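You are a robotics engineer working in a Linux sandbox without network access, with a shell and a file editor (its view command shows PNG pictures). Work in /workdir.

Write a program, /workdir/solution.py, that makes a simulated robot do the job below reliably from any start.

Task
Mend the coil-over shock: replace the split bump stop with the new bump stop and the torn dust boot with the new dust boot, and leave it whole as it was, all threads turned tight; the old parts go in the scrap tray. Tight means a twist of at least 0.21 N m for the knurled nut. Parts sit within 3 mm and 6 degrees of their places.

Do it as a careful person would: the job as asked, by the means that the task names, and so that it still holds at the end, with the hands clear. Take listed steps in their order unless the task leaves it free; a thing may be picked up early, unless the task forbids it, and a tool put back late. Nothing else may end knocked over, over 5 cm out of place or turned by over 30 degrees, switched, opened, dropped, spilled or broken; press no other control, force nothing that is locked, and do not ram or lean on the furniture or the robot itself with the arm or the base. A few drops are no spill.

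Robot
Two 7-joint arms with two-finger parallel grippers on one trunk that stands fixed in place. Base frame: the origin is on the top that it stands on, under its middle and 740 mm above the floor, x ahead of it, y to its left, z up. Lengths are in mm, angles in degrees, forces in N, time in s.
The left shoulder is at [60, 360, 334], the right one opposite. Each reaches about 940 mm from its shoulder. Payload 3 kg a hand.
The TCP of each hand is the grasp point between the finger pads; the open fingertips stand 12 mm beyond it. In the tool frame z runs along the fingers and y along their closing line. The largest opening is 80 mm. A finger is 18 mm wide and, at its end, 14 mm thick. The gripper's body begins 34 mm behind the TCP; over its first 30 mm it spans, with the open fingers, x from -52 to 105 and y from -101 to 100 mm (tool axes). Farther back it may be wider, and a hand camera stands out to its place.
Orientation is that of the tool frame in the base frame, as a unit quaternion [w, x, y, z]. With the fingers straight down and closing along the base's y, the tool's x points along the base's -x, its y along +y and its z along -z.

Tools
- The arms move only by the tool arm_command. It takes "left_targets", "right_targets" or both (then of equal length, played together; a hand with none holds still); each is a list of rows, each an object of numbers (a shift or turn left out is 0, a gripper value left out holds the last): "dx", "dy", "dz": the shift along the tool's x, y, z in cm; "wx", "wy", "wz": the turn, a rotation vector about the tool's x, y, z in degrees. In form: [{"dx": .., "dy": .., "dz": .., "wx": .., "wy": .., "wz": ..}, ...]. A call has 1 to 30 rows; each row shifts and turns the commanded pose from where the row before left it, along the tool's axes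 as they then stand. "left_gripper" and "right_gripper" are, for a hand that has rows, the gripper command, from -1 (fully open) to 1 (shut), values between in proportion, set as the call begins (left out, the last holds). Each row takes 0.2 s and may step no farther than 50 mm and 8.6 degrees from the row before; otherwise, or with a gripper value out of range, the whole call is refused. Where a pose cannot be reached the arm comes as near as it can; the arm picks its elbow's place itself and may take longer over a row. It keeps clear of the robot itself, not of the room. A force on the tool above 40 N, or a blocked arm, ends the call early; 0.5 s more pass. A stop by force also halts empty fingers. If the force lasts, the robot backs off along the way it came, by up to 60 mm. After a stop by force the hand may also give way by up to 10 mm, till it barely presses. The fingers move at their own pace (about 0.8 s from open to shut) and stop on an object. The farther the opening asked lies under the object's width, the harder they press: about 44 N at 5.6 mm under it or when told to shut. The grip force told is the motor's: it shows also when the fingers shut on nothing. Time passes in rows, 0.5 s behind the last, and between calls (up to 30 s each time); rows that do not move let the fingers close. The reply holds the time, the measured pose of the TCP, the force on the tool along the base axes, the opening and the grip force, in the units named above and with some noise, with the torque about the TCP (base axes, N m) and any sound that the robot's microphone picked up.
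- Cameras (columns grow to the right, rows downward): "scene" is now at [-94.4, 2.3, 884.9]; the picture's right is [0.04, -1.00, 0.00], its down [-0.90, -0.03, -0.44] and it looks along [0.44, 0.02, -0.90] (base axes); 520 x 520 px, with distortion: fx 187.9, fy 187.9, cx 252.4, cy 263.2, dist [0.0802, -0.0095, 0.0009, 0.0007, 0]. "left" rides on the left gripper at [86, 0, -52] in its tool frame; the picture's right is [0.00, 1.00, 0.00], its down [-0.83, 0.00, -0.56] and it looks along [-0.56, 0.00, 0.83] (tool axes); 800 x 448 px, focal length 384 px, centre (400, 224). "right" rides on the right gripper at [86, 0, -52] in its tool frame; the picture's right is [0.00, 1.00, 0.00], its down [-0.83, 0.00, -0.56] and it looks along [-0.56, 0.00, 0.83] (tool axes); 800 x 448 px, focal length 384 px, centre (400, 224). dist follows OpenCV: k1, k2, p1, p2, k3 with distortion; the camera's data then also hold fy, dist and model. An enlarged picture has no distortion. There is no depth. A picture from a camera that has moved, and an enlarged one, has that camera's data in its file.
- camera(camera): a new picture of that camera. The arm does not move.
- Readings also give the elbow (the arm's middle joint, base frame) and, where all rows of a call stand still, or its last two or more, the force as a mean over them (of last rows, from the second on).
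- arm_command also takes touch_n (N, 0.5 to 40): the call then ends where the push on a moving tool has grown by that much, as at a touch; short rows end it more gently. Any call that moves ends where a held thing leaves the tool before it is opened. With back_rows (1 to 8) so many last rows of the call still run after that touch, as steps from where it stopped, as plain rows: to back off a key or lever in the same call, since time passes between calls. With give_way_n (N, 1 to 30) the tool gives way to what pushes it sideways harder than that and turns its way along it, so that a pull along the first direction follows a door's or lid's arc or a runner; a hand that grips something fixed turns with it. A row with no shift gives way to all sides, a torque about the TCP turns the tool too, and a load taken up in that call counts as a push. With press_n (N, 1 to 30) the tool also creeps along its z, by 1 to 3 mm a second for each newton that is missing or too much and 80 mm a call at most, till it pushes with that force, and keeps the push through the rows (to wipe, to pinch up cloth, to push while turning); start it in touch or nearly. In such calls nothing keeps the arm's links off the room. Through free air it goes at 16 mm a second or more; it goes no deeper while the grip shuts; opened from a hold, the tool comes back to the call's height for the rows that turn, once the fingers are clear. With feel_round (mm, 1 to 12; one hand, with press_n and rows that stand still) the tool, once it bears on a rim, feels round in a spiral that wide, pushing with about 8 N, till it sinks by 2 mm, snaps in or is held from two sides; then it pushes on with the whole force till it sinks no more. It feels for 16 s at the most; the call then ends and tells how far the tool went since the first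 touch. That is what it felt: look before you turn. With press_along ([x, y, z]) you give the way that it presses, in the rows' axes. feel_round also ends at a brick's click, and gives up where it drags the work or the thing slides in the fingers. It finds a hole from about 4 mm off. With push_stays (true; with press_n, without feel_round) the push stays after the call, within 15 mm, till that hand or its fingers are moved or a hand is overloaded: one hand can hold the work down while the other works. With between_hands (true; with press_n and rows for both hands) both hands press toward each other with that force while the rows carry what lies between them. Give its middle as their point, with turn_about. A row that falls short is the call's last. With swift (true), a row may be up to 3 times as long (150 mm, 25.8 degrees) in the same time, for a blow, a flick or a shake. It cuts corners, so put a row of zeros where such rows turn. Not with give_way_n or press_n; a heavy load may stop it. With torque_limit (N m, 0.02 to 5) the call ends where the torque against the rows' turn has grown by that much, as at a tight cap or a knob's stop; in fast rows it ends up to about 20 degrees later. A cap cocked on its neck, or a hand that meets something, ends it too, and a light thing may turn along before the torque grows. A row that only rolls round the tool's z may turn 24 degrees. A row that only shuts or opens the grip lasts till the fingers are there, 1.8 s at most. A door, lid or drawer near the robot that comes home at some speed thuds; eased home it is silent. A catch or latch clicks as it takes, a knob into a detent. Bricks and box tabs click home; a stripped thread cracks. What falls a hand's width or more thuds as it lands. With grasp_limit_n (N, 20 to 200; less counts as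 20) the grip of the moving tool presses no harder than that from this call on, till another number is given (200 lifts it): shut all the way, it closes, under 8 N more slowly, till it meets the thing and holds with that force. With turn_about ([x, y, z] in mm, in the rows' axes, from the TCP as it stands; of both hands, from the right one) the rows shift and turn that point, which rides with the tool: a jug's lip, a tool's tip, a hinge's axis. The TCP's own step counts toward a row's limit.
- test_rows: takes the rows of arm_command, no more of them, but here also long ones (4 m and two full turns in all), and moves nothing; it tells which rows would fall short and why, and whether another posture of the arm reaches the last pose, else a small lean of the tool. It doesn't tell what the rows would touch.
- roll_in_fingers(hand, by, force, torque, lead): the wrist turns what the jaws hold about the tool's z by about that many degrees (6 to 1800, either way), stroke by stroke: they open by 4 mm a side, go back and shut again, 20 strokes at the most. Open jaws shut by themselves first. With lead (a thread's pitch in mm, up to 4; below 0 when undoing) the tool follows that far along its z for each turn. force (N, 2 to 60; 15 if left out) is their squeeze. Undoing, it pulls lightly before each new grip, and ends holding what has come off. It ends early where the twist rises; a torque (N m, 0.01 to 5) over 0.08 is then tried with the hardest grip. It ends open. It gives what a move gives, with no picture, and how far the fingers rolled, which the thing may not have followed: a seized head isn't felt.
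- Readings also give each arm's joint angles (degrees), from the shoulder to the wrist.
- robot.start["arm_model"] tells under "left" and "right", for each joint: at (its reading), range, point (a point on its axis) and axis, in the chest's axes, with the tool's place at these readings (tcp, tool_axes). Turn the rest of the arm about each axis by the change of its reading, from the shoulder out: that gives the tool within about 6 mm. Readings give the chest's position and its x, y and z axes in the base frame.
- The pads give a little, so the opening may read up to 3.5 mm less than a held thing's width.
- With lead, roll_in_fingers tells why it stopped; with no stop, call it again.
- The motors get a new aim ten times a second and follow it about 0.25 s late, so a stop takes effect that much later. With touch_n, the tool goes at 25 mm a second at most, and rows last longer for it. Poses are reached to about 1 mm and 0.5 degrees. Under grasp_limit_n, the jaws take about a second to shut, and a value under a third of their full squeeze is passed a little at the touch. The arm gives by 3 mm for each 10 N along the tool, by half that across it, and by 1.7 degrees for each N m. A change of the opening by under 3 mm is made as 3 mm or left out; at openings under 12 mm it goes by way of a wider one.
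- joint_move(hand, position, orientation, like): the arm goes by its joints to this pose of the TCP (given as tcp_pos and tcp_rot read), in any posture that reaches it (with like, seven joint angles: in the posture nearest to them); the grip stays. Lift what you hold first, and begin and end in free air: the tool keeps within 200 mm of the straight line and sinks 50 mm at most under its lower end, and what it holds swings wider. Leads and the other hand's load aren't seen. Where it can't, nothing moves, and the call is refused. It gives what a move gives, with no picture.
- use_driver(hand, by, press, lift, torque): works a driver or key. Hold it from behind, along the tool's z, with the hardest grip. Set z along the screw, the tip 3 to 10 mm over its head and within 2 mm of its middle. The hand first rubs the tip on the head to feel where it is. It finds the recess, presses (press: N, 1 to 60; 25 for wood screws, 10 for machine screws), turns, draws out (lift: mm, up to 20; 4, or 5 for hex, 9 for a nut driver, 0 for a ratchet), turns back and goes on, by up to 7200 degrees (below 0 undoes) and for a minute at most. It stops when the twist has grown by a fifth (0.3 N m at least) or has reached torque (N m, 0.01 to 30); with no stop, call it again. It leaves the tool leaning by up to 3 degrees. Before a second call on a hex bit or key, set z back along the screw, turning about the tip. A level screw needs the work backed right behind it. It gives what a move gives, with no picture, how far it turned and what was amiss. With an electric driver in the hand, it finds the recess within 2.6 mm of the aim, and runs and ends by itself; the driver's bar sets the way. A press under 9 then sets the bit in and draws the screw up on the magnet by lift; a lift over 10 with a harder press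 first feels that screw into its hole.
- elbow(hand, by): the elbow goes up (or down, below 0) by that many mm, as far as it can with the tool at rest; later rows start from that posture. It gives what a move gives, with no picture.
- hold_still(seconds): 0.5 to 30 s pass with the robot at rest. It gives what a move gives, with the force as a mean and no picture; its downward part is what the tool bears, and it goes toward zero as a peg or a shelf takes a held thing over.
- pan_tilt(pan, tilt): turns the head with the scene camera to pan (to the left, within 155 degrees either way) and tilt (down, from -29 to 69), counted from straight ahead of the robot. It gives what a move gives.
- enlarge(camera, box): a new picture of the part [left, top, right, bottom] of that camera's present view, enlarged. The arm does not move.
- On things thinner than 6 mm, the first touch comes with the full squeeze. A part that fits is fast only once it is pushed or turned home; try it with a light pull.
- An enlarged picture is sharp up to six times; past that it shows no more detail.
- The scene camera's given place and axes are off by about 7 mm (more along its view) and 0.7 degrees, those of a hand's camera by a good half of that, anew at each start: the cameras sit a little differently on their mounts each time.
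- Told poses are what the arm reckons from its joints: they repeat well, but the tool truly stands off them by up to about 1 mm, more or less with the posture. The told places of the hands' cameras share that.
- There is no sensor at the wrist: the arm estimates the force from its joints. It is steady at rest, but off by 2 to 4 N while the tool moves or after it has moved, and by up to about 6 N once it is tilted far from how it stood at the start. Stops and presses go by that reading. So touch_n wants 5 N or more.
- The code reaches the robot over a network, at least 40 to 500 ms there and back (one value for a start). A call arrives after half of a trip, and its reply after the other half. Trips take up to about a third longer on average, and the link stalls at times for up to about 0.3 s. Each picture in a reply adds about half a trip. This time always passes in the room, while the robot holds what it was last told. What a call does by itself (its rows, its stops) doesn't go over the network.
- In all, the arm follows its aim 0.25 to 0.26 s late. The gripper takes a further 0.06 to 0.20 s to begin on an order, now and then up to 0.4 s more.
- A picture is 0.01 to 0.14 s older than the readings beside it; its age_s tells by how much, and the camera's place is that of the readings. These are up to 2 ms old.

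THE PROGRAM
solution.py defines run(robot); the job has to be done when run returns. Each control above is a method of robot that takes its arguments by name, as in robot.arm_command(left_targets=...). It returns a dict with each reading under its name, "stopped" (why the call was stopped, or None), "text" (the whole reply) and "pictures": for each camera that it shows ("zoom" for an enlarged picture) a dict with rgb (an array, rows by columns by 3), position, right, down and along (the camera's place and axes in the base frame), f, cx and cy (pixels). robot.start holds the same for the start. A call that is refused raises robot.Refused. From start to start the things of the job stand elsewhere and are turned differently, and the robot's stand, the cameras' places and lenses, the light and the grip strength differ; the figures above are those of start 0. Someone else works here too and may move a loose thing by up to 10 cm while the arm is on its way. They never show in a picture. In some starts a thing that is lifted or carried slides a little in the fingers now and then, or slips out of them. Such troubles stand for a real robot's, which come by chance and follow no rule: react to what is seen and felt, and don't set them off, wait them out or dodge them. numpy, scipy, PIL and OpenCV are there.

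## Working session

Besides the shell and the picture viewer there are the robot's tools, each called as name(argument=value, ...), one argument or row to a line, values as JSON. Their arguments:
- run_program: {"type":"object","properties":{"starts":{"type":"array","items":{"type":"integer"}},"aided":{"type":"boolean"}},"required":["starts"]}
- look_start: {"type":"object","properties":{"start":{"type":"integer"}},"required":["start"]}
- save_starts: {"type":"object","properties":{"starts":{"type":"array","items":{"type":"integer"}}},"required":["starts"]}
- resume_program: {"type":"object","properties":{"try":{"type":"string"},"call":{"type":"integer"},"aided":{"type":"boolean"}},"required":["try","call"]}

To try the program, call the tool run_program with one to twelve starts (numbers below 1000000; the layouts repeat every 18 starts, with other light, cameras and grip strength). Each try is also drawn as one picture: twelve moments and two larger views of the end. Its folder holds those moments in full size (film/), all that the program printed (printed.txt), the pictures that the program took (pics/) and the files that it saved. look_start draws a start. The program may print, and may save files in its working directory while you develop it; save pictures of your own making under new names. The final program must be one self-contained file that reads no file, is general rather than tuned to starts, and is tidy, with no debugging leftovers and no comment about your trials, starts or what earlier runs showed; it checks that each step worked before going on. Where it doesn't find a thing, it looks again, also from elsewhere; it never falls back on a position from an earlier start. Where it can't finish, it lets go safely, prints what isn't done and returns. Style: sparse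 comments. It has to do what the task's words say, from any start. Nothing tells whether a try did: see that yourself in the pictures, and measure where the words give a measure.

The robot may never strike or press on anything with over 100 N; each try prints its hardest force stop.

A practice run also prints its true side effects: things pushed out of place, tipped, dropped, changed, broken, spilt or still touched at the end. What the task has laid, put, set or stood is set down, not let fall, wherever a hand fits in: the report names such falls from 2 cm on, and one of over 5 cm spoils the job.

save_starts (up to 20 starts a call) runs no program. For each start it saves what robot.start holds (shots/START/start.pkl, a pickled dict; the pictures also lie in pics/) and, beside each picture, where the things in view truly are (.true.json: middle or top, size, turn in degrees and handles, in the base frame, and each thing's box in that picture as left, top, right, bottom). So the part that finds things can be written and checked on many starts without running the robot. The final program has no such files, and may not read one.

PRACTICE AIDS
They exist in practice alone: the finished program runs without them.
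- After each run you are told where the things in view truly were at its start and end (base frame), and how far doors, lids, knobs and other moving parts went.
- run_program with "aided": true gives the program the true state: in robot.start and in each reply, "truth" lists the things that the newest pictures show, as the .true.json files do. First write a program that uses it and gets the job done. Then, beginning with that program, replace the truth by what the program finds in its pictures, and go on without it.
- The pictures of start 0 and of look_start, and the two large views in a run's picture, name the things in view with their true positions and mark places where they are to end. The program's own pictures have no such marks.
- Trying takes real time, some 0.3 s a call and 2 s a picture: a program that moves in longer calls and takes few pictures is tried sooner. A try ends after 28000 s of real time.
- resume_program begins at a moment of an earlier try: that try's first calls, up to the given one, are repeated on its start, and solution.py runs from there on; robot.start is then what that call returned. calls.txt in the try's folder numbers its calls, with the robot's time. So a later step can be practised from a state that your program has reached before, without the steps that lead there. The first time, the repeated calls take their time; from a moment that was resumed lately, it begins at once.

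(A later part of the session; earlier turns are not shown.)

```bash
cd /workdir; ls; ls src dev; wc -l src/* dev/*.py; cat src/a_head.py src/b_arm.py
```

```text
dev
pics
runs
shots
solution.py
src
start0
dev:
aided_eyes.py
cal.pkl
ds.py
e1.py
e2.py
fake.py
gam.py
harness.py
job0.py
kin.py
lg.py
lib0.py
mk_e.sh
mont.py
slides.py
t_cal.py
t_find.py
t_hand.py
t_on.py
t_ov.py
t_plan.py
t_plan2.py
t_prof.py
t_prof2.py
v0.py
vl.py

src:
a_head.py
b_arm.py
c_plan.py
d_parts.py
d_z_models.py
e_view.py
   47 src/a_head.py
  136 src/b_arm.py
   72 src/c_plan.py
  131 src/d_parts.py
   52 src/d_z_models.py
  188 src/e_view.py
   23 dev/aided_eyes.py
   23 dev/ds.py
   21 dev/e1.py
   43 dev/e2.py
   61 dev/fake.py
    2 dev/gam.py
   23 dev/harness.py
  364 dev/job0.py
   31 dev/kin.py
    9 dev/lg.py
   79 dev/lib0.py
   11 dev/mont.py
   20 dev/slides.py
   46 dev/t_cal.py
   45 dev/t_find.py
   31 dev/t_hand.py
   22 dev/t_on.py
   22 dev/t_ov.py
   29 dev/t_plan.py
   19 dev/t_plan2.py
    4 dev/t_prof.py
   28 dev/t_prof2.py
   32 dev/v0.py
   25 dev/vl.py
 1639 total
"""Renews the bump stop and the dust boot of a coil-over shock.

Lengths are in mm and angles in degrees. A hand's pose is its TCP, its heading (the way
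from the fingers to the wrist, seen from above) and its lean (0 is fingers straight down).
"""
from dataclasses import dataclass, replace

import cv2
import numpy as np
from scipy.optimize import least_squares
from scipy.spatial.transform import Rotation

UP = np.array([0.0, 0.0, 1.0])


class Halt(Exception):
    """The job cannot go on."""


class Retry(Exception):
    """This attempt at a step failed and the hand is free to make another."""


def turn(vector):
    return Rotation.from_rotvec(np.radians(vector)).as_matrix()


def attitude(heading, lean):
    heading, lean = np.broadcast_arrays(heading, lean)
    yaw = turn(np.multiply.outer(heading, UP))
    pitch = turn(np.multiply.outer(lean, [0.0, 1.0, 0.0]))
    return yaw @ pitch @ np.diag([-1.0, 1.0, -1.0])


def at(xy, z):
    return np.array([xy[0], xy[1], z], float)


def length(vector):
    return np.linalg.norm(vector, axis=-1)


def bearing(vector):
    vector = np.asarray(vector)
    return np.degrees(np.arctan2(vector[..., 1], vector[..., 0]))


class Arm:
    """One arm: its kinematics, its commanded pose and its moves."""

    def __init__(self, robot, side):
        self.robot, self.side = robot, side
        self.sign = 1 if side == "left" else -1
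        model, chest = robot.start["arm_model"][side], np.array(robot.start["chest position"])
        self.zero, self.limits = np.array(model["at"]), np.array(model["range"])
        self.pivots, self.axes = np.array(model["point"]) + chest, np.array(model["axis"])
        self.zero_tcp, self.zero_tool = np.array(model["tcp"]) + chest, np.array(model["tool_axes"]).T
        self.shoulder = self.pivots[0, :2]
        self.lens = np.zeros(6)
        self.calibrated = False
        self.note(robot.start)
        self.aim, self.aim_tool = self.tcp, self.tool
        self.heading, self.lean = float(bearing(-self.tool[:, 0])), 0.0

    def note(self, reply):
        w, x, y, z = reply[self.side + "_tcp_rot"]
        self.tool = Rotation.from_quat([x, y, z, w]).as_matrix()
        self.tcp = np.array(reply[self.side + "_tcp_pos"], float)
        self.force = np.array(reply[self.side + "_contact_force"], float)
        self.twist = reply[self.side + "_moment"][2]
        self.width = reply[self.side + "_width"]
        self.squeeze = reply[self.side + "_gripper_force"]
        self.joints = np.array(reply[self.side + "_joint angles"], float)
        return reply["stopped"] or ""

    def forward(self, joints):
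        rot, shift = np.tile(np.eye(3), (len(joints), 1, 1)), np.zeros((len(joints), 3))
        pivots, axes = [], []
        for i, (pivot, axis) in enumerate(zip(self.pivots, self.axes)):
            pivots.append(rot @ pivot + shift)
            axes.append(rot @ axis)
            rot = rot @ turn(np.outer(joints[:, i] - self.zero[i], axis))
            shift = pivots[-1] - rot @ pivot
        return rot @ self.zero_tcp + shift, rot @ self.zero_tool, np.stack(pivots, 1), np.stack(axes, 1)

    def inverse(self, tcps, headings, leans):
        """Elbow-up joint angles for many poses, and how far each stays from the joint limits."""
        azimuth = bearing(tcps[:, :2] - self.shoulder)
        joints = np.tile([0.0, 20, 0, 115, 0, 80, 0], (len(tcps), 1))
        joints[:, 0], joints[:, 6] = -self.sign * azimuth, self.sign * (headings - azimuth)
        tools, (low, high) = attitude(headings, leans + 0 * headings), self.limits.T
        for step in range(22):
            tcp, tool, pivots, axes = self.forward(joints)
            spin = Rotation.from_matrix(tools @ tool.transpose(0, 2, 1)).as_rotvec()
            error = np.hstack([(tcps - tcp) / 300, spin])
            jac = np.concatenate([np.cross(axes, tcp[:, None] - pivots) / 300, axes], 2).transpose(0, 2, 1)
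            ease = -0.3 * ((2 * joints - low - high) / (high - low)) ** 7
            ease[:, 2] -= 0.3 * np.radians(joints[:, 2])
            ease *= step < 17
            rest = error[..., None] - jac @ ease[..., None]
            solved = np.linalg.solve(jac @ jac.transpose(0, 2, 1) + 1e-3 * np.eye(6), rest)
            change = np.degrees((jac.transpose(0, 2, 1) @ solved)[..., 0] + ease)
            change /= np.maximum(1, np.abs(change).max(1, keepdims=True) / 25)
            joints = np.clip(joints + change, low, high)
        spare = np.minimum(joints - low, high - joints).min(1)
        return joints, np.where(length(error) < 0.005, spare, -1)

    def headings(self, xy, step=10):
        return bearing(np.asarray(xy)[:2] - self.shoulder) + self.sign * np.arange(-190, 101, step)

    def path(self, goal, heading, lean, pace=45):
        """Poses from the commanded one to the goal, on an arc about the shoulder."""
        ends = np.array([self.aim, goal]) - at(self.shoulder, 0)
        reach, azimuth = length(ends[:, :2]), np.radians(bearing(ends))
        way = length([np.ptp(reach), reach.max() * np.ptp(azimuth), np.ptp(ends[:, 2])])
        swing = np.hypot(heading - self.heading, lean - self.lean)
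        count = int(max(way / pace, swing / 8)) + 1
        share = np.linspace(0, 1, count + 1)[1:]
        if count > 3:
            share = np.r_[0.5, 1.5 + np.arange(count - 1), count] / count
        blend = lambda a, b: a + share * (b - a)
        r, a = blend(*reach), blend(*azimuth)
        tcps = np.c_[r * np.cos(a), r * np.sin(a), blend(*ends[:, 2])] + at(self.shoulder, 0)
        return tcps, blend(self.heading, heading), blend(self.lean, lean)

    def command(self, rows, opening=None, **options):
        if opening is not None:
            options[self.side + "_gripper"] = float(np.clip(1 - opening / 40, -1, 1))
        rows = [{key: float(value) for key, value in row.items()} for row in rows]
        return self.note(self.robot.arm_command(**{self.side + "_targets": rows}, **options))

    def move(self, goal, heading=None, lean=None, pace=45, **options):
        """Goes to a pose; returns why the arm stopped short, or an empty string."""
        goal = np.array(goal, float)
        heading = self.heading if heading is None else heading
        lean = self.lean if lean is None else lean
        tcps, headings, leans = self.path(goal, heading, lean, pace)
        rows, tcp, tool = [], self.aim, self.aim_tool
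        for next_tcp, next_tool in zip(tcps, attitude(headings, leans)):
            spin = np.degrees(Rotation.from_matrix(tool.T @ next_tool).as_rotvec())
            rows.append(dict(zip(("dx", "dy", "dz", "wx", "wy", "wz"), np.r_[tool.T @ (next_tcp - tcp) / 10, spin])))
            tcp, tool = next_tcp, next_tool
        for first in range(0, len(rows), 30):
            stopped = self.command(rows[first:first + 30], **options)
            if stopped:
                break
        if stopped:
            nearest = np.argmin(length(tcps - self.tcp) + length(attitude(headings, leans) - self.tool).sum(1) * 100)
            self.heading, self.lean = headings[nearest], leans[nearest]
            if "row's line" in stopped and length(goal[:2] - self.aim[:2]) < 2:
                self.aim, self.aim_tool = at(goal, self.tcp[2]), tool
            else:
                self.adopt(1)
        else:
            self.aim, self.aim_tool, self.heading, self.lean = goal, tool, heading, lean
            self.adopt(0.35 if length(self.tcp - goal) < 1.5 else 1)
        return stopped

    def adopt(self, share):
        """Rows count from the commanded pose, which the arm does not tell: keep it near the measured one."""
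        spin = Rotation.from_matrix(self.tool @ self.aim_tool.T).as_rotvec(degrees=True)
        self.aim = self.aim + share * (self.tcp - self.aim)
        self.aim_tool = turn(share * spin) @ self.aim_tool

    def roll(self, angle, rise=0.0, pace=24, **options):
        """Turns the upright hand about the vertical; a positive angle undoes a thread."""
        count = int(np.ceil(abs(angle) / pace))
        stopped = self.command([{"wz": -angle / count, "dz": -rise / count / 10}] * count, **options)
        before, self.heading = self.heading, self.heading + angle
        if stopped:
            done = (np.sign(angle) * (bearing(-self.tool[:, 0]) - before) + 20) % 360 - 20
            self.heading = before + np.sign(angle) * done
        self.aim = self.aim + UP * rise * (self.heading - before) / angle
        self.aim_tool = turn(UP * (self.heading - before)) @ self.aim_tool
        return stopped

    def grip(self, opening, **options):
        return self.command([{"dx": 0}], opening, **options)

    def rest(self, seconds=0.5):
        self.note(self.robot.hold_still(seconds=seconds))
```

```bash
cd /workdir; cat src/c_plan.py src/d_parts.py src/d_z_models.py
```

```text
@dataclass
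class Block:
    """An upright obstacle: a box with rounded edges whose near face may slope back."""
    centre: np.ndarray
    top: float
    half: tuple = (0, 0)
    radius: float = 0
    yaw: float = 0
    slope: float = 0

    def distance(self, points):
        local = (points - at(self.centre, 0)) @ turn(UP * self.yaw)
        x, y, z = np.moveaxis(local, -1, 0)
        front = (self.slope * z - x - self.half[0]) / np.hypot(1, self.slope)
        along, across = np.maximum(front, x - self.half[0]), np.abs(y) - self.half[1]
        side = np.hypot(np.maximum(along, 0), np.maximum(across, 0)) + np.minimum(np.maximum(along, across), 0)
        side, above = side - self.radius, z - self.top
        return np.hypot(np.maximum(side, 0), np.maximum(above, 0)) + np.minimum(np.maximum(side, above), 0)


ROBOT_BLOCKS = [
    Block(np.array([0, 0]), 75, radius=52),
    Block(np.array([10, 0]), 112, half=(66, 30)),
    Block(np.array([-50, 0]), 900, half=(75, 35)),
    Block(np.array([25, 360]), 420, half=(30, 10), radius=90),
    Block(np.array([25, -360]), 420, half=(30, 10), radius=90),
]


def hand_points(opening):
    """Points on the hand's surface, in the tool frame."""
    def box(xs, ys, zs):
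        grid = [np.linspace(a, b, int(abs(b - a) / 17) + 2) for a, b in (xs, ys, zs)]
        points = np.stack(np.meshgrid(*grid), -1).reshape(-1, 3)
        return points[(np.isin(points[:, 0], xs).astype(int) + np.isin(points[:, 1], ys) + np.isin(points[:, 2], zs)) > 0]

    half = opening / 2
    fingers = [[x, side * (half + y), z] for side in (-1, 1) for x in (-9, 9)
               for y, z in ((0, 11), (14, 11), (0, -8), (18, -8), (28, -22), (36, -36))]
    ring = np.radians(np.arange(0, 360, 30))
    flange = [np.c_[r * np.cos(ring), r * np.sin(ring), 0 * ring + z] for r, z in ((50, -105), (72, -120), (72, -160))]
    return np.vstack([fingers, box((-18, 18), (-101, 101), (-37, -38)), box((-29, 29), (-101, 101), (-75, -105)),
                      box((-52, -28), (-15, 15), (-48, -84)), box((76, 113), (-22, 22), (-53, -87)),
                      np.linspace((28, 0, -90), (85, 0, -70), 5), *flange])


def link_points(pivots):
    """Centres of balls of 65 mm radius that cover an arm from its elbow to its wrist."""
    elbow, wrist, flange = pivots[:, 3], pivots[:, 5], pivots[:, 6]
    return np.stack([elbow + s * (wrist - elbow) for s in np.linspace(0, 1, 6)] + [(wrist + flange) / 2], 1)


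def clearance(arm, tcps, headings, leans, opening, blocks, load=None, other=None):
    """For each pose, the least room between the arm and the obstacles; very low where out of reach."""
    joints, spare = arm.inverse(tcps, headings, leans)
    tools = attitude(headings, leans + 0 * headings)
    points = hand_points(opening) if load is None else np.vstack([hand_points(opening), load])
    points = tcps[:, None] + points @ tools.transpose(0, 2, 1)
    links = link_points(arm.forward(joints)[2])
    room = np.full(len(tcps), 200.0)
    for block in blocks + ROBOT_BLOCKS:
        near = block.distance(tcps) < 260
        if near.any():
            room[near] = np.minimum(room[near], block.distance(points[near]).min(1))
        room = np.minimum(room, block.distance(links[:, 3:]).min(1) - 65)
    if other is not None:
        tcp, _, pivots, _ = other.forward(other.joints[None])
        for ball in np.vstack([link_points(pivots)[0], (tcp + pivots[0, 6]) / 2, (pivots[:, 0] + pivots[:, 3]) / 2]):
            room = np.minimum(room, length(points - ball).min(1) - 100)
    return np.where(spare > 6, np.minimum(room, 2 * spare), -100)


@dataclass
class Pose:
    """Where a thing's foot is and how it is turned; its own z is its axis."""
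    foot: np.ndarray
    frame: np.ndarray

    @classmethod
    def upright(cls, foot, yaw=0.0):
        return cls(np.array(foot, float), turn(UP * yaw))

    @property
    def axis(self):
        return self.frame[:, 2]

    @property
    def tilt(self):
        return np.degrees(np.arccos(np.clip(self.axis[2], -1, 1)))

    def point(self, height):
        return self.foot + height * self.axis

    def outward(self, points):
        return points @ self.frame.T + self.foot

    def inward(self, points):
        return (points - self.foot) @ np.linalg.inv(self.frame).T

    def moved(self, shift, rotation=np.eye(3), about=np.zeros(3)):
        return Pose(rotation @ (self.foot - about) + about + shift, rotation @ self.frame)


def circle(angles):
    """Outward and forward unit vectors on a level circle."""
    c, s = np.cos(angles), np.sin(angles)
    return np.stack([c, s, 0 * c], -1), np.stack([-s, c, 0 * c], -1)


class Lathe:
    """A solid of revolution, given by the corners (radius, height) of its section."""
    yaws = (0,)

    def __init__(self, *corners):
        self.corners = np.array(corners, float)
        self.section = np.zeros((800, 200), np.uint8)
        cv2.fillPoly(self.section, [np.round(self.corners * 4).astype(np.int32)], 1)
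        self.section = cv2.erode(self.section, np.ones((3, 3)))

    def contains(self, points):
        rows = np.clip(np.round(points[..., 2] * 4), 0, 799).astype(int)
        columns = np.minimum(np.round(length(points[..., :2]) * 4), 199).astype(int)
        return (self.section[rows, columns] > 0) & (points[..., 2] > 0)

    def edges(self, eye):
        """Points and tangents of the rims and of the outline as seen from the eye."""
        points, tangents = [], []
        for (r, z), (next_r, next_z) in zip(self.corners, np.roll(self.corners, -1, 0)):
            out, forward = circle(np.linspace(0, 2 * np.pi, int(16 + 1.5 * r) * (r > 0), endpoint=False))
            points.append(r * out + z * UP)
            tangents.append(forward)
            if abs(next_z - z) < 2:
                continue
            flare = (next_r - r) / (next_z - z)
            cosine = (r + flare * (eye[2] - z)) / (length(eye[:2]) + 1e-6)
            if abs(cosine) < 1:
                count = int(abs(next_z - z) / 2)
                heights = (np.arange(count)[:, None] + 0.5) / count * (next_z - z)
                for out in circle(np.arctan2(eye[1], eye[0]) + np.array([-1, 1]) * np.arccos(cosine))[0]:
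                    points.append(r * out + z * UP + heights * (flare * out + UP))
                    tangents.append(np.tile(flare * out + UP, (count, 1)))
        return np.vstack(points), np.vstack(tangents)


class Coil:
    """A right-handed wire helix, given by its height after so many turns."""
    yaws = range(0, 360, 30)

    def __init__(self, radius, wire, turns, heights):
        self.radius, self.wire, self.turns, self.heights = radius, wire, turns, heights
        self.corners = np.array([[radius + wire, heights[0] - wire], [radius + wire, heights[-1] + wire]])

    def contains(self, points):
        turns = bearing(points)[..., None] / 360 % 1 + np.arange(self.turns[-1])
        rise = np.abs(points[..., 2:] - np.interp(turns, self.turns, self.heights, right=-99)).min(-1)
        return np.hypot(length(points[..., :2]) - self.radius, rise) < self.wire - 0.4

    def edges(self, eye):
        turns = np.arange(0, self.turns[-1], 0.025)
        out, _ = circle(2 * np.pi * turns)
        middle = self.radius * out + np.outer(np.interp(turns, self.turns, self.heights), UP)
        tangents = np.gradient(middle, axis=0)
        side = np.cross(tangents, middle - eye)
        side *= self.wire / length(side)[:, None]
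        return np.vstack([middle + side, middle - side]), np.vstack([tangents, tangents])


class Frame:
    """Straight edges round closed outlines, with a solid box under them."""

    def __init__(self, *outlines, spacing=4, box=(0, 0, 0)):
        self.box = np.array(box) - 0.5
        points, tangents = [], []
        for outline in map(np.array, outlines):
            for start, end in zip(outline, np.roll(outline, -1, 0)):
                count = max(1, int(length(end - start) / spacing))
                points.append(start + np.outer((np.arange(count) + 0.5) / count, end - start))
                tangents.append(np.tile(end - start, (count, 1)))
        self.points, self.tangents = np.vstack(points), np.vstack(tangents)

    def contains(self, points):
        return (np.abs(points) < self.box).all(-1)

    def edges(self, eye):
        return self.points, self.tangents


def rectangle(x, y, z):
    return np.array([[x, y, z], [-x, y, z], [-x, -y, z], [x, -y, z]], float)


class Group:
    """Shapes on one axis, each at its height."""

    def __init__(self, *members, filling):
        self.members, self.filling = members, filling

    def contains(self, points):
        return np.any([shape.contains(points - z * UP) for shape, z in self.members + ((self.filling, 0),)], 0)

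    def edges(self, eye):
        found = [(shape.edges(eye - z * UP), z) for shape, z in self.members]
        return np.vstack([points + z * UP for (points, _), z in found]), np.vstack([tangents for (_, tangents), _ in found])
NUT_SHAPE = Lathe((5.2, 0), (10.4, 0.6), (10.4, 5), (14.7, 5.5), (14.7, 15.3), (6.15, 16))
CAP_SHAPE = Lathe((5.3, 0), (22.5, 0.5), (22.5, 5), (29, 6), (29, 12), (28, 13), (18, 13.9), (18, 18), (13.5, 19), (14, 20.8), (5.3, 21))
SPRING_SHAPE = Coil(26, 3, (0, 0.8, 5.7, 6.5), (3, 3, 95, 95))
STOP_SHAPE = Lathe((7, 0), (14.5, 0), (16, 1.5), (16, 9), (13, 10.5), (15, 12.5), (15, 17), (11.6, 18.5), (12.9, 20.5), (12, 26), (6.5, 26))
BOOT_SHAPE = Lathe((0, 0), (19, 0), (29, 0), (29, 3), (22, 3), (22, 83.5), (20.7, 87), (7.8, 87), (0, 87))
BOLTS = [corner + 4.2 * circle(np.radians(np.arange(0, 360, 30)))[0] for corner in rectangle(33, 48, 13)]
PLATE = Frame(rectangle(45, 60, 0), rectangle(45, 60, 8), *BOLTS, box=(45, 60, 8))
WHOLE = Group((PLATE, 0), (CAP_SHAPE, 158), (NUT_SHAPE, 180), filling=Lathe((0, 8), (22, 8), (22, 50), (33, 50), (33, 66), (30, 66), (30, 160), (0, 160)))
TRAY = Frame(rectangle(87, 77, 35), rectangle(82, 72, 35), spacing=6)
LEAFLET = Frame([(-96, -210, 0), (-96, 210, 0), (57, 210, 265), (57, -210, 265)], spacing=8)
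ANY = (0, 99)
RED, BLUE, PALE = ((1.45, 99), (0.7, 1.2), ANY), (ANY, (0, 0.72), ANY), ((0.85, 1.15), (0.85, 1.15), (0.6, 99))


@dataclass(frozen=True)
class Part:
    """A part of the shock. Seat is where its foot sits on the shock; other heights count from its foot."""
    name: str
    shape: object
    tint: tuple
    height: float
    radius: float
    seat: float
    grip: float
    width: float
    lean: float
    force: float

    def skin(self, pose):
        out, _ = circle(np.radians(np.arange(0, 360, 15)))
        return pose.outward(np.vstack([r * out + z * UP for r, z in self.shape.corners]))

    def resting(self, xy, frame, floor):
        """The pose in which it touches the floor with its middle over xy."""
        pose = Pose(at(xy, 0) - frame[:, 2] * self.height / 2, frame)
        return pose.moved(UP * (floor - self.skin(pose)[:, 2].min()))


NUT = Part("knurled nut", NUT_SHAPE, ((0.85, 1.2), (0.8, 1.05), (0, 0.85)),
           height=16, radius=15, seat=180, grip=13.5, width=30, lean=0, force=25)
CAP = Part("spring top cap", CAP_SHAPE, ((0.85, 1.3), (0.8, 1.8), ANY),
           height=21, radius=29, seat=158, grip=18.5, width=57.5, lean=0, force=30)
SPRING = Part("coil spring", SPRING_SHAPE, RED,
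              height=98, radius=29, seat=65, grip=97, width=58, lean=0, force=25)
OLD_BOOT = Part("torn dust boot", BOOT_SHAPE, ((0.9, 1.3), (0.9, 1.15), (0.2, 0.75)),
                height=87, radius=29, seat=62, grip=73, width=44, lean=43, force=20)
OLD_STOP = Part("split bump stop", STOP_SHAPE, ((1.15, 1.9), (1.15, 1.9), (0, 0.75)),
                height=26, radius=16, seat=112, grip=17, width=32, lean=42, force=20)
NEW_BOOT = replace(OLD_BOOT, name="new dust boot", tint=((0.85, 1.2), (0.8, 1.05), (0, 0.55)), force=0)
NEW_STOP = replace(OLD_STOP, name="new bump stop", tint=((1.0, 1.35), (1.55, 99), (0.3, 99)), grip=19)
ROD_TIP = 190
PITCH = 1.5
```

```bash
cd /workdir; cat src/e_view.py
```

```text
class View:
    """A picture with its camera. The lens is the camera's offset from its told place, in its own axes."""

    def __init__(self, picture, lens=np.zeros(6)):
        self.rgb = picture["rgb"].astype(np.float32)
        self.f, self.middle = picture["f"], np.array([picture["cx"], picture["cy"]])
        self.told = Pose(np.array(picture["position"]), np.c_[picture["right"], picture["down"], picture["along"]])
        self.correct(lens)
        self.open = np.ones(self.rgb.shape[:2], np.uint8)
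        self.open[:3] = self.open[-3:] = self.open[:, :3] = self.open[:, -3:] = 0
        smooth = cv2.GaussianBlur(self.rgb, (0, 0), 0.9)
        level = 8 * (cv2.GaussianBlur(self.rgb.mean(2), (0, 0), 5)[..., None] + 25)
        across, down = cv2.Sobel(smooth, -1, 1, 0) / level, cv2.Sobel(smooth, -1, 0, 1) / level
        self.sharp = np.dstack([(across * across).mean(2), (across * down).mean(2), (down * down).mean(2)])
        soft = self.sharp / (self.sharp[..., :1] + self.sharp[..., 2:] + EDGE ** 2)
        self.soft = cv2.GaussianBlur(soft, (0, 0), 1.0)
        self.busy = self.soft[..., 0] + self.soft[..., 2] > 0.6
        some = smooth[::4, ::4].reshape(-1, 3)
        pale = some[(some.max(1) < 1.35 * some.min(1)) & (some.min(1) > 70)]
        red, green, blue = np.moveaxis((smooth + 4) / (np.median(pale, 0) + 4 if len(pale) else 160), -1, 0)
        self.tones = np.dstack([red / green, green / blue, np.max([red, green, blue], 0)])

    def tinted(self, tint):
        """Where red/green, green/blue and brightness, against the bench's grey, lie within these bounds."""
        low, high = np.transpose(tint)
        return ((self.tones > low) & (self.tones < high)).all(2)

    def likely(self, mask, z, size, count):
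        """The places on a level about which a mask is densest."""
        grid = np.stack(np.meshgrid(np.arange(-200, 900, 3.0), np.arange(-750, 750, 3.0), z), -1)[:, :, 0]
        density = self.sample((mask * self.open).astype(np.float32), self.project(grid))
        density = cv2.GaussianBlur(density, (0, 0), size / 8.5)
        places = []
        while len(places) < count and density.max() > 0.04:
            places.append(grid.reshape(-1, 3)[density.argmax()])
            density[length(grid - places[-1]) < size] = 0
        return places

    def correct(self, lens):
        self.camera = Pose(self.told.outward(lens[:3]), self.told.frame @ turn(lens[3:]))

    def project(self, points):
        local = (points - self.camera.foot) @ self.camera.frame
        return local[..., :2] / np.maximum(local[..., 2:], 1) * self.f + self.middle

    def on_level(self, pixels, z):
        flat = (np.asarray(pixels) - self.middle) / self.f
        rays = np.concatenate([flat, np.ones_like(flat[..., :1])], -1) @ self.camera.frame.T
        return self.camera.foot + rays * (z - self.camera.foot[2]) / np.minimum(rays[..., 2:], -0.02)

    def scale(self, point):
        """Millimetres per pixel at a point."""
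        return max((point - self.camera.foot) @ self.camera.axis, 30) / self.f

    def hull(self, points, grow=0):
        mask = np.zeros_like(self.open)
        pixels = np.clip(self.project(points), -9999, 9999).round().astype(np.int32)
        cv2.fillConvexPoly(mask, cv2.convexHull(pixels), 1)
        return cv2.dilate(mask, np.ones((2 * grow + 1,) * 2)) > 0

    def sample(self, image, pixels):
        if not pixels.size:
            return np.zeros(pixels.shape[:-1] + image.shape[2:])
        grid = pixels.reshape(-1, pixels.shape[-2], 2).astype(np.float32)
        return cv2.remap(image, grid, None, cv2.INTER_LINEAR).reshape(pixels.shape[:-1] + image.shape[2:])

    def contrast(self, tensor, pixels, normals):
        """Squared contrast across the expected edges, less that along them."""
        xx, xy, yy = np.moveaxis(self.sample(tensor, pixels), -1, 0)
        x, y = np.moveaxis(normals, -1, 0)
        return np.maximum((xx - yy) * (x * x - y * y) + 4 * xy * x * y, 0)

    def outline(self, shape, pose, others=()):
        """The edge points of a shape that this view can show, and their normals in the picture."""
        points, tangents = shape.edges(pose.inward(self.camera.foot))
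        points, tangents = pose.outward(points), tangents @ pose.frame.T
        shown = self.sample(self.open, self.project(points)) > 0
        points, tangents = points[shown], tangents[shown]
        sight = self.camera.foot - points
        sight /= length(sight)[:, None]
        rays = points[:, None] + sight[:, None] * np.geomspace(1, 200, 64)[:, None]
        shown = length(np.cross(sight, tangents)) > 0.3 * length(tangents)
        for solid, place in [(shape, pose), *others]:
            shown &= ~solid.contains(place.inward(rays)).any(1)
        points, tangents = points[shown], tangents[shown]
        ahead = self.project(points + 0.01 * tangents) - self.project(points)
        return points, ahead[:, ::-1] * [1, -1] / length(ahead)[:, None]

    def match(self, points, normals, reach):
        """For each expected edge point, where the picture has that edge and how surely (0 to 1)."""
        steps = np.arange(-reach - 0.5, reach + 0.6, 0.5)
        pixels = self.project(points)
        power = self.contrast(self.sharp, pixels + steps[:, None, None] * normals, normals)
        power = cv2.GaussianBlur(power.astype(np.float32), (1, 3), 0)
        before, here, after = power[:-2], power[1:-1], power[2:]
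        sure = here / (here + EDGE ** 2) * (here >= before) * (here > after)
        best = (sure * np.exp(-(steps[1:-1, None] / reach) ** 2)).argmax(0), np.arange(len(points))
        bend = np.minimum(before[best] - 2 * here[best] + after[best], -1e-12)
        offset = steps[1:-1][best[0]] + np.clip(0.25 * (before[best] - after[best]) / bend, -0.25, 0.25)
        return pixels + offset[:, None] * normals, sure[best]

    def search(self, shape, poses, shifts, others=()):
        """The best of these poses under any of these shifts, with the share of its edges that show."""
        best = 0, poses[0]
        for pose in poses:
            points, normals = self.outline(shape, pose, others)
            if len(points) < 15:
                continue
            some = slice(None, None, len(points) // 200 + 1)
            scores = self.contrast(self.soft, self.project(points[some] + shifts[:, None]), normals[some]).mean(1)
            if scores.max() > best[0]:
                best = scores.max(), pose.moved(shifts[scores.argmax()])
        return best

    def fit(self, shape, pose, doubt, others=()):
        """Refines a pose; doubt tells how far it may shift along and turn about the base axes."""
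        start, change, doubt = pose, np.zeros(6), np.array(doubt, float)
        about = pose.point(shape.corners[:, 1].mean()) if hasattr(shape, "corners") else pose.foot
        for reach in 5, 3, 2, 2:
            points, normals = self.outline(shape, pose, others)
            if len(points) < 15:
                return 0, pose
            targets, sure = self.match(points, normals, reach)
            local = pose.inward(points)

            def misses(change):
                pixels = self.project(start.moved(change[:3], turn(change[3:]), about).outward(local))
                return ((pixels - targets) * normals).sum(1)

            change = solve(misses, change, doubt, sure, reach / 3)
            pose = start.moved(change[:3], turn(change[3:]), about)
        return np.mean(sure * np.exp(-(misses(change) / 1.2) ** 2)), pose

    def spot(self, shape, places, yaws, reach):
        """The best fit of a thing that stands on the bench near one of these places."""
        best = 0, None
        for place in places:
            poses = [Pose.upright(at(place, 0), yaw) for yaw in yaws]
            _, pose = self.search(shape, poses, lattice(1.7 * self.scale(place), *reach, 0))
            best = max(best, self.fit(shape, pose, (9, 9, 0.5, 0.1, 0.1, 4)), key=first)
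        return best

    def share(self, part, pose):
        """How much of a part's outline is filled with its colour."""
        inside = self.hull(part.skin(pose)) & (self.open > 0)
        return self.tinted(part.tint)[inside].mean() if inside.any() else 0

    def recognise(self, part, place, floor):
        """The best fit of a loose part near a place: standing, upside down, lying or propped."""
        best, pixel = (0, None), self.project(place)
        reach = 6 + 0.2 * max(part.height, 2 * part.radius)
        for tilt in 0, 180, 93, 35, 145:
            level = tilt in (0, 180)
            if (not level and best[0] > 0.5) or (tilt > 93 and part is SPRING):
                continue
            middle = part.resting(place, turn([0, tilt, 0]), floor).point(part.height / 2)
            middle = self.on_level(pixel, middle[2])
            poses = [part.resting(middle, turn(UP * yaw) @ turn([0, tilt, 0]) @ turn(UP * spin), floor)
                     for yaw in ([0] if level else range(0, 360, 10)) for spin in part.shape.yaws[::1 if level else 3]]
            _, pose = self.search(part.shape, poses, lattice(max(1.5 * self.scale(middle), 0.8), reach, reach, 0))
            spin = 20 if part is SPRING else 0.01
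            score, pose = self.fit(part.shape, pose, (4, 4, 0.3, 0.05, 0.05, spin) if level else (4, 4, 2, 8, 8, 8))
            score *= min(1, self.share(part, pose) / 0.4) * (1 if level else 0.9)
            best = max(best, (score, pose), key=first)
        return best


EDGE = 0.02


def first(items):
    return items[0]


def solve(misses, values, doubt, weights, spread):
    """Robust least squares that holds each value near zero as far as its doubt asks."""
    slopes = np.stack([misses(values + 0.01 * unit) - misses(values) for unit in np.eye(len(values))], 1) / 0.01
    for _ in range(5):
        now = misses(values)
        weighted = slopes.T * weights / (1 + (now / spread) ** 2) ** 2 / 4
        values = values - np.linalg.solve(weighted @ slopes + np.diag(doubt ** -2), weighted @ now + values / doubt ** 2)
    return values


def lattice(step, *reaches):
    """Shifts up to these reaches along x, y and z."""
    lines = [step * np.arange(-int(reach / step), int(reach / step) + 1) for reach in reaches]
    return np.stack(np.meshgrid(*lines), -1).reshape(-1, len(reaches))
```

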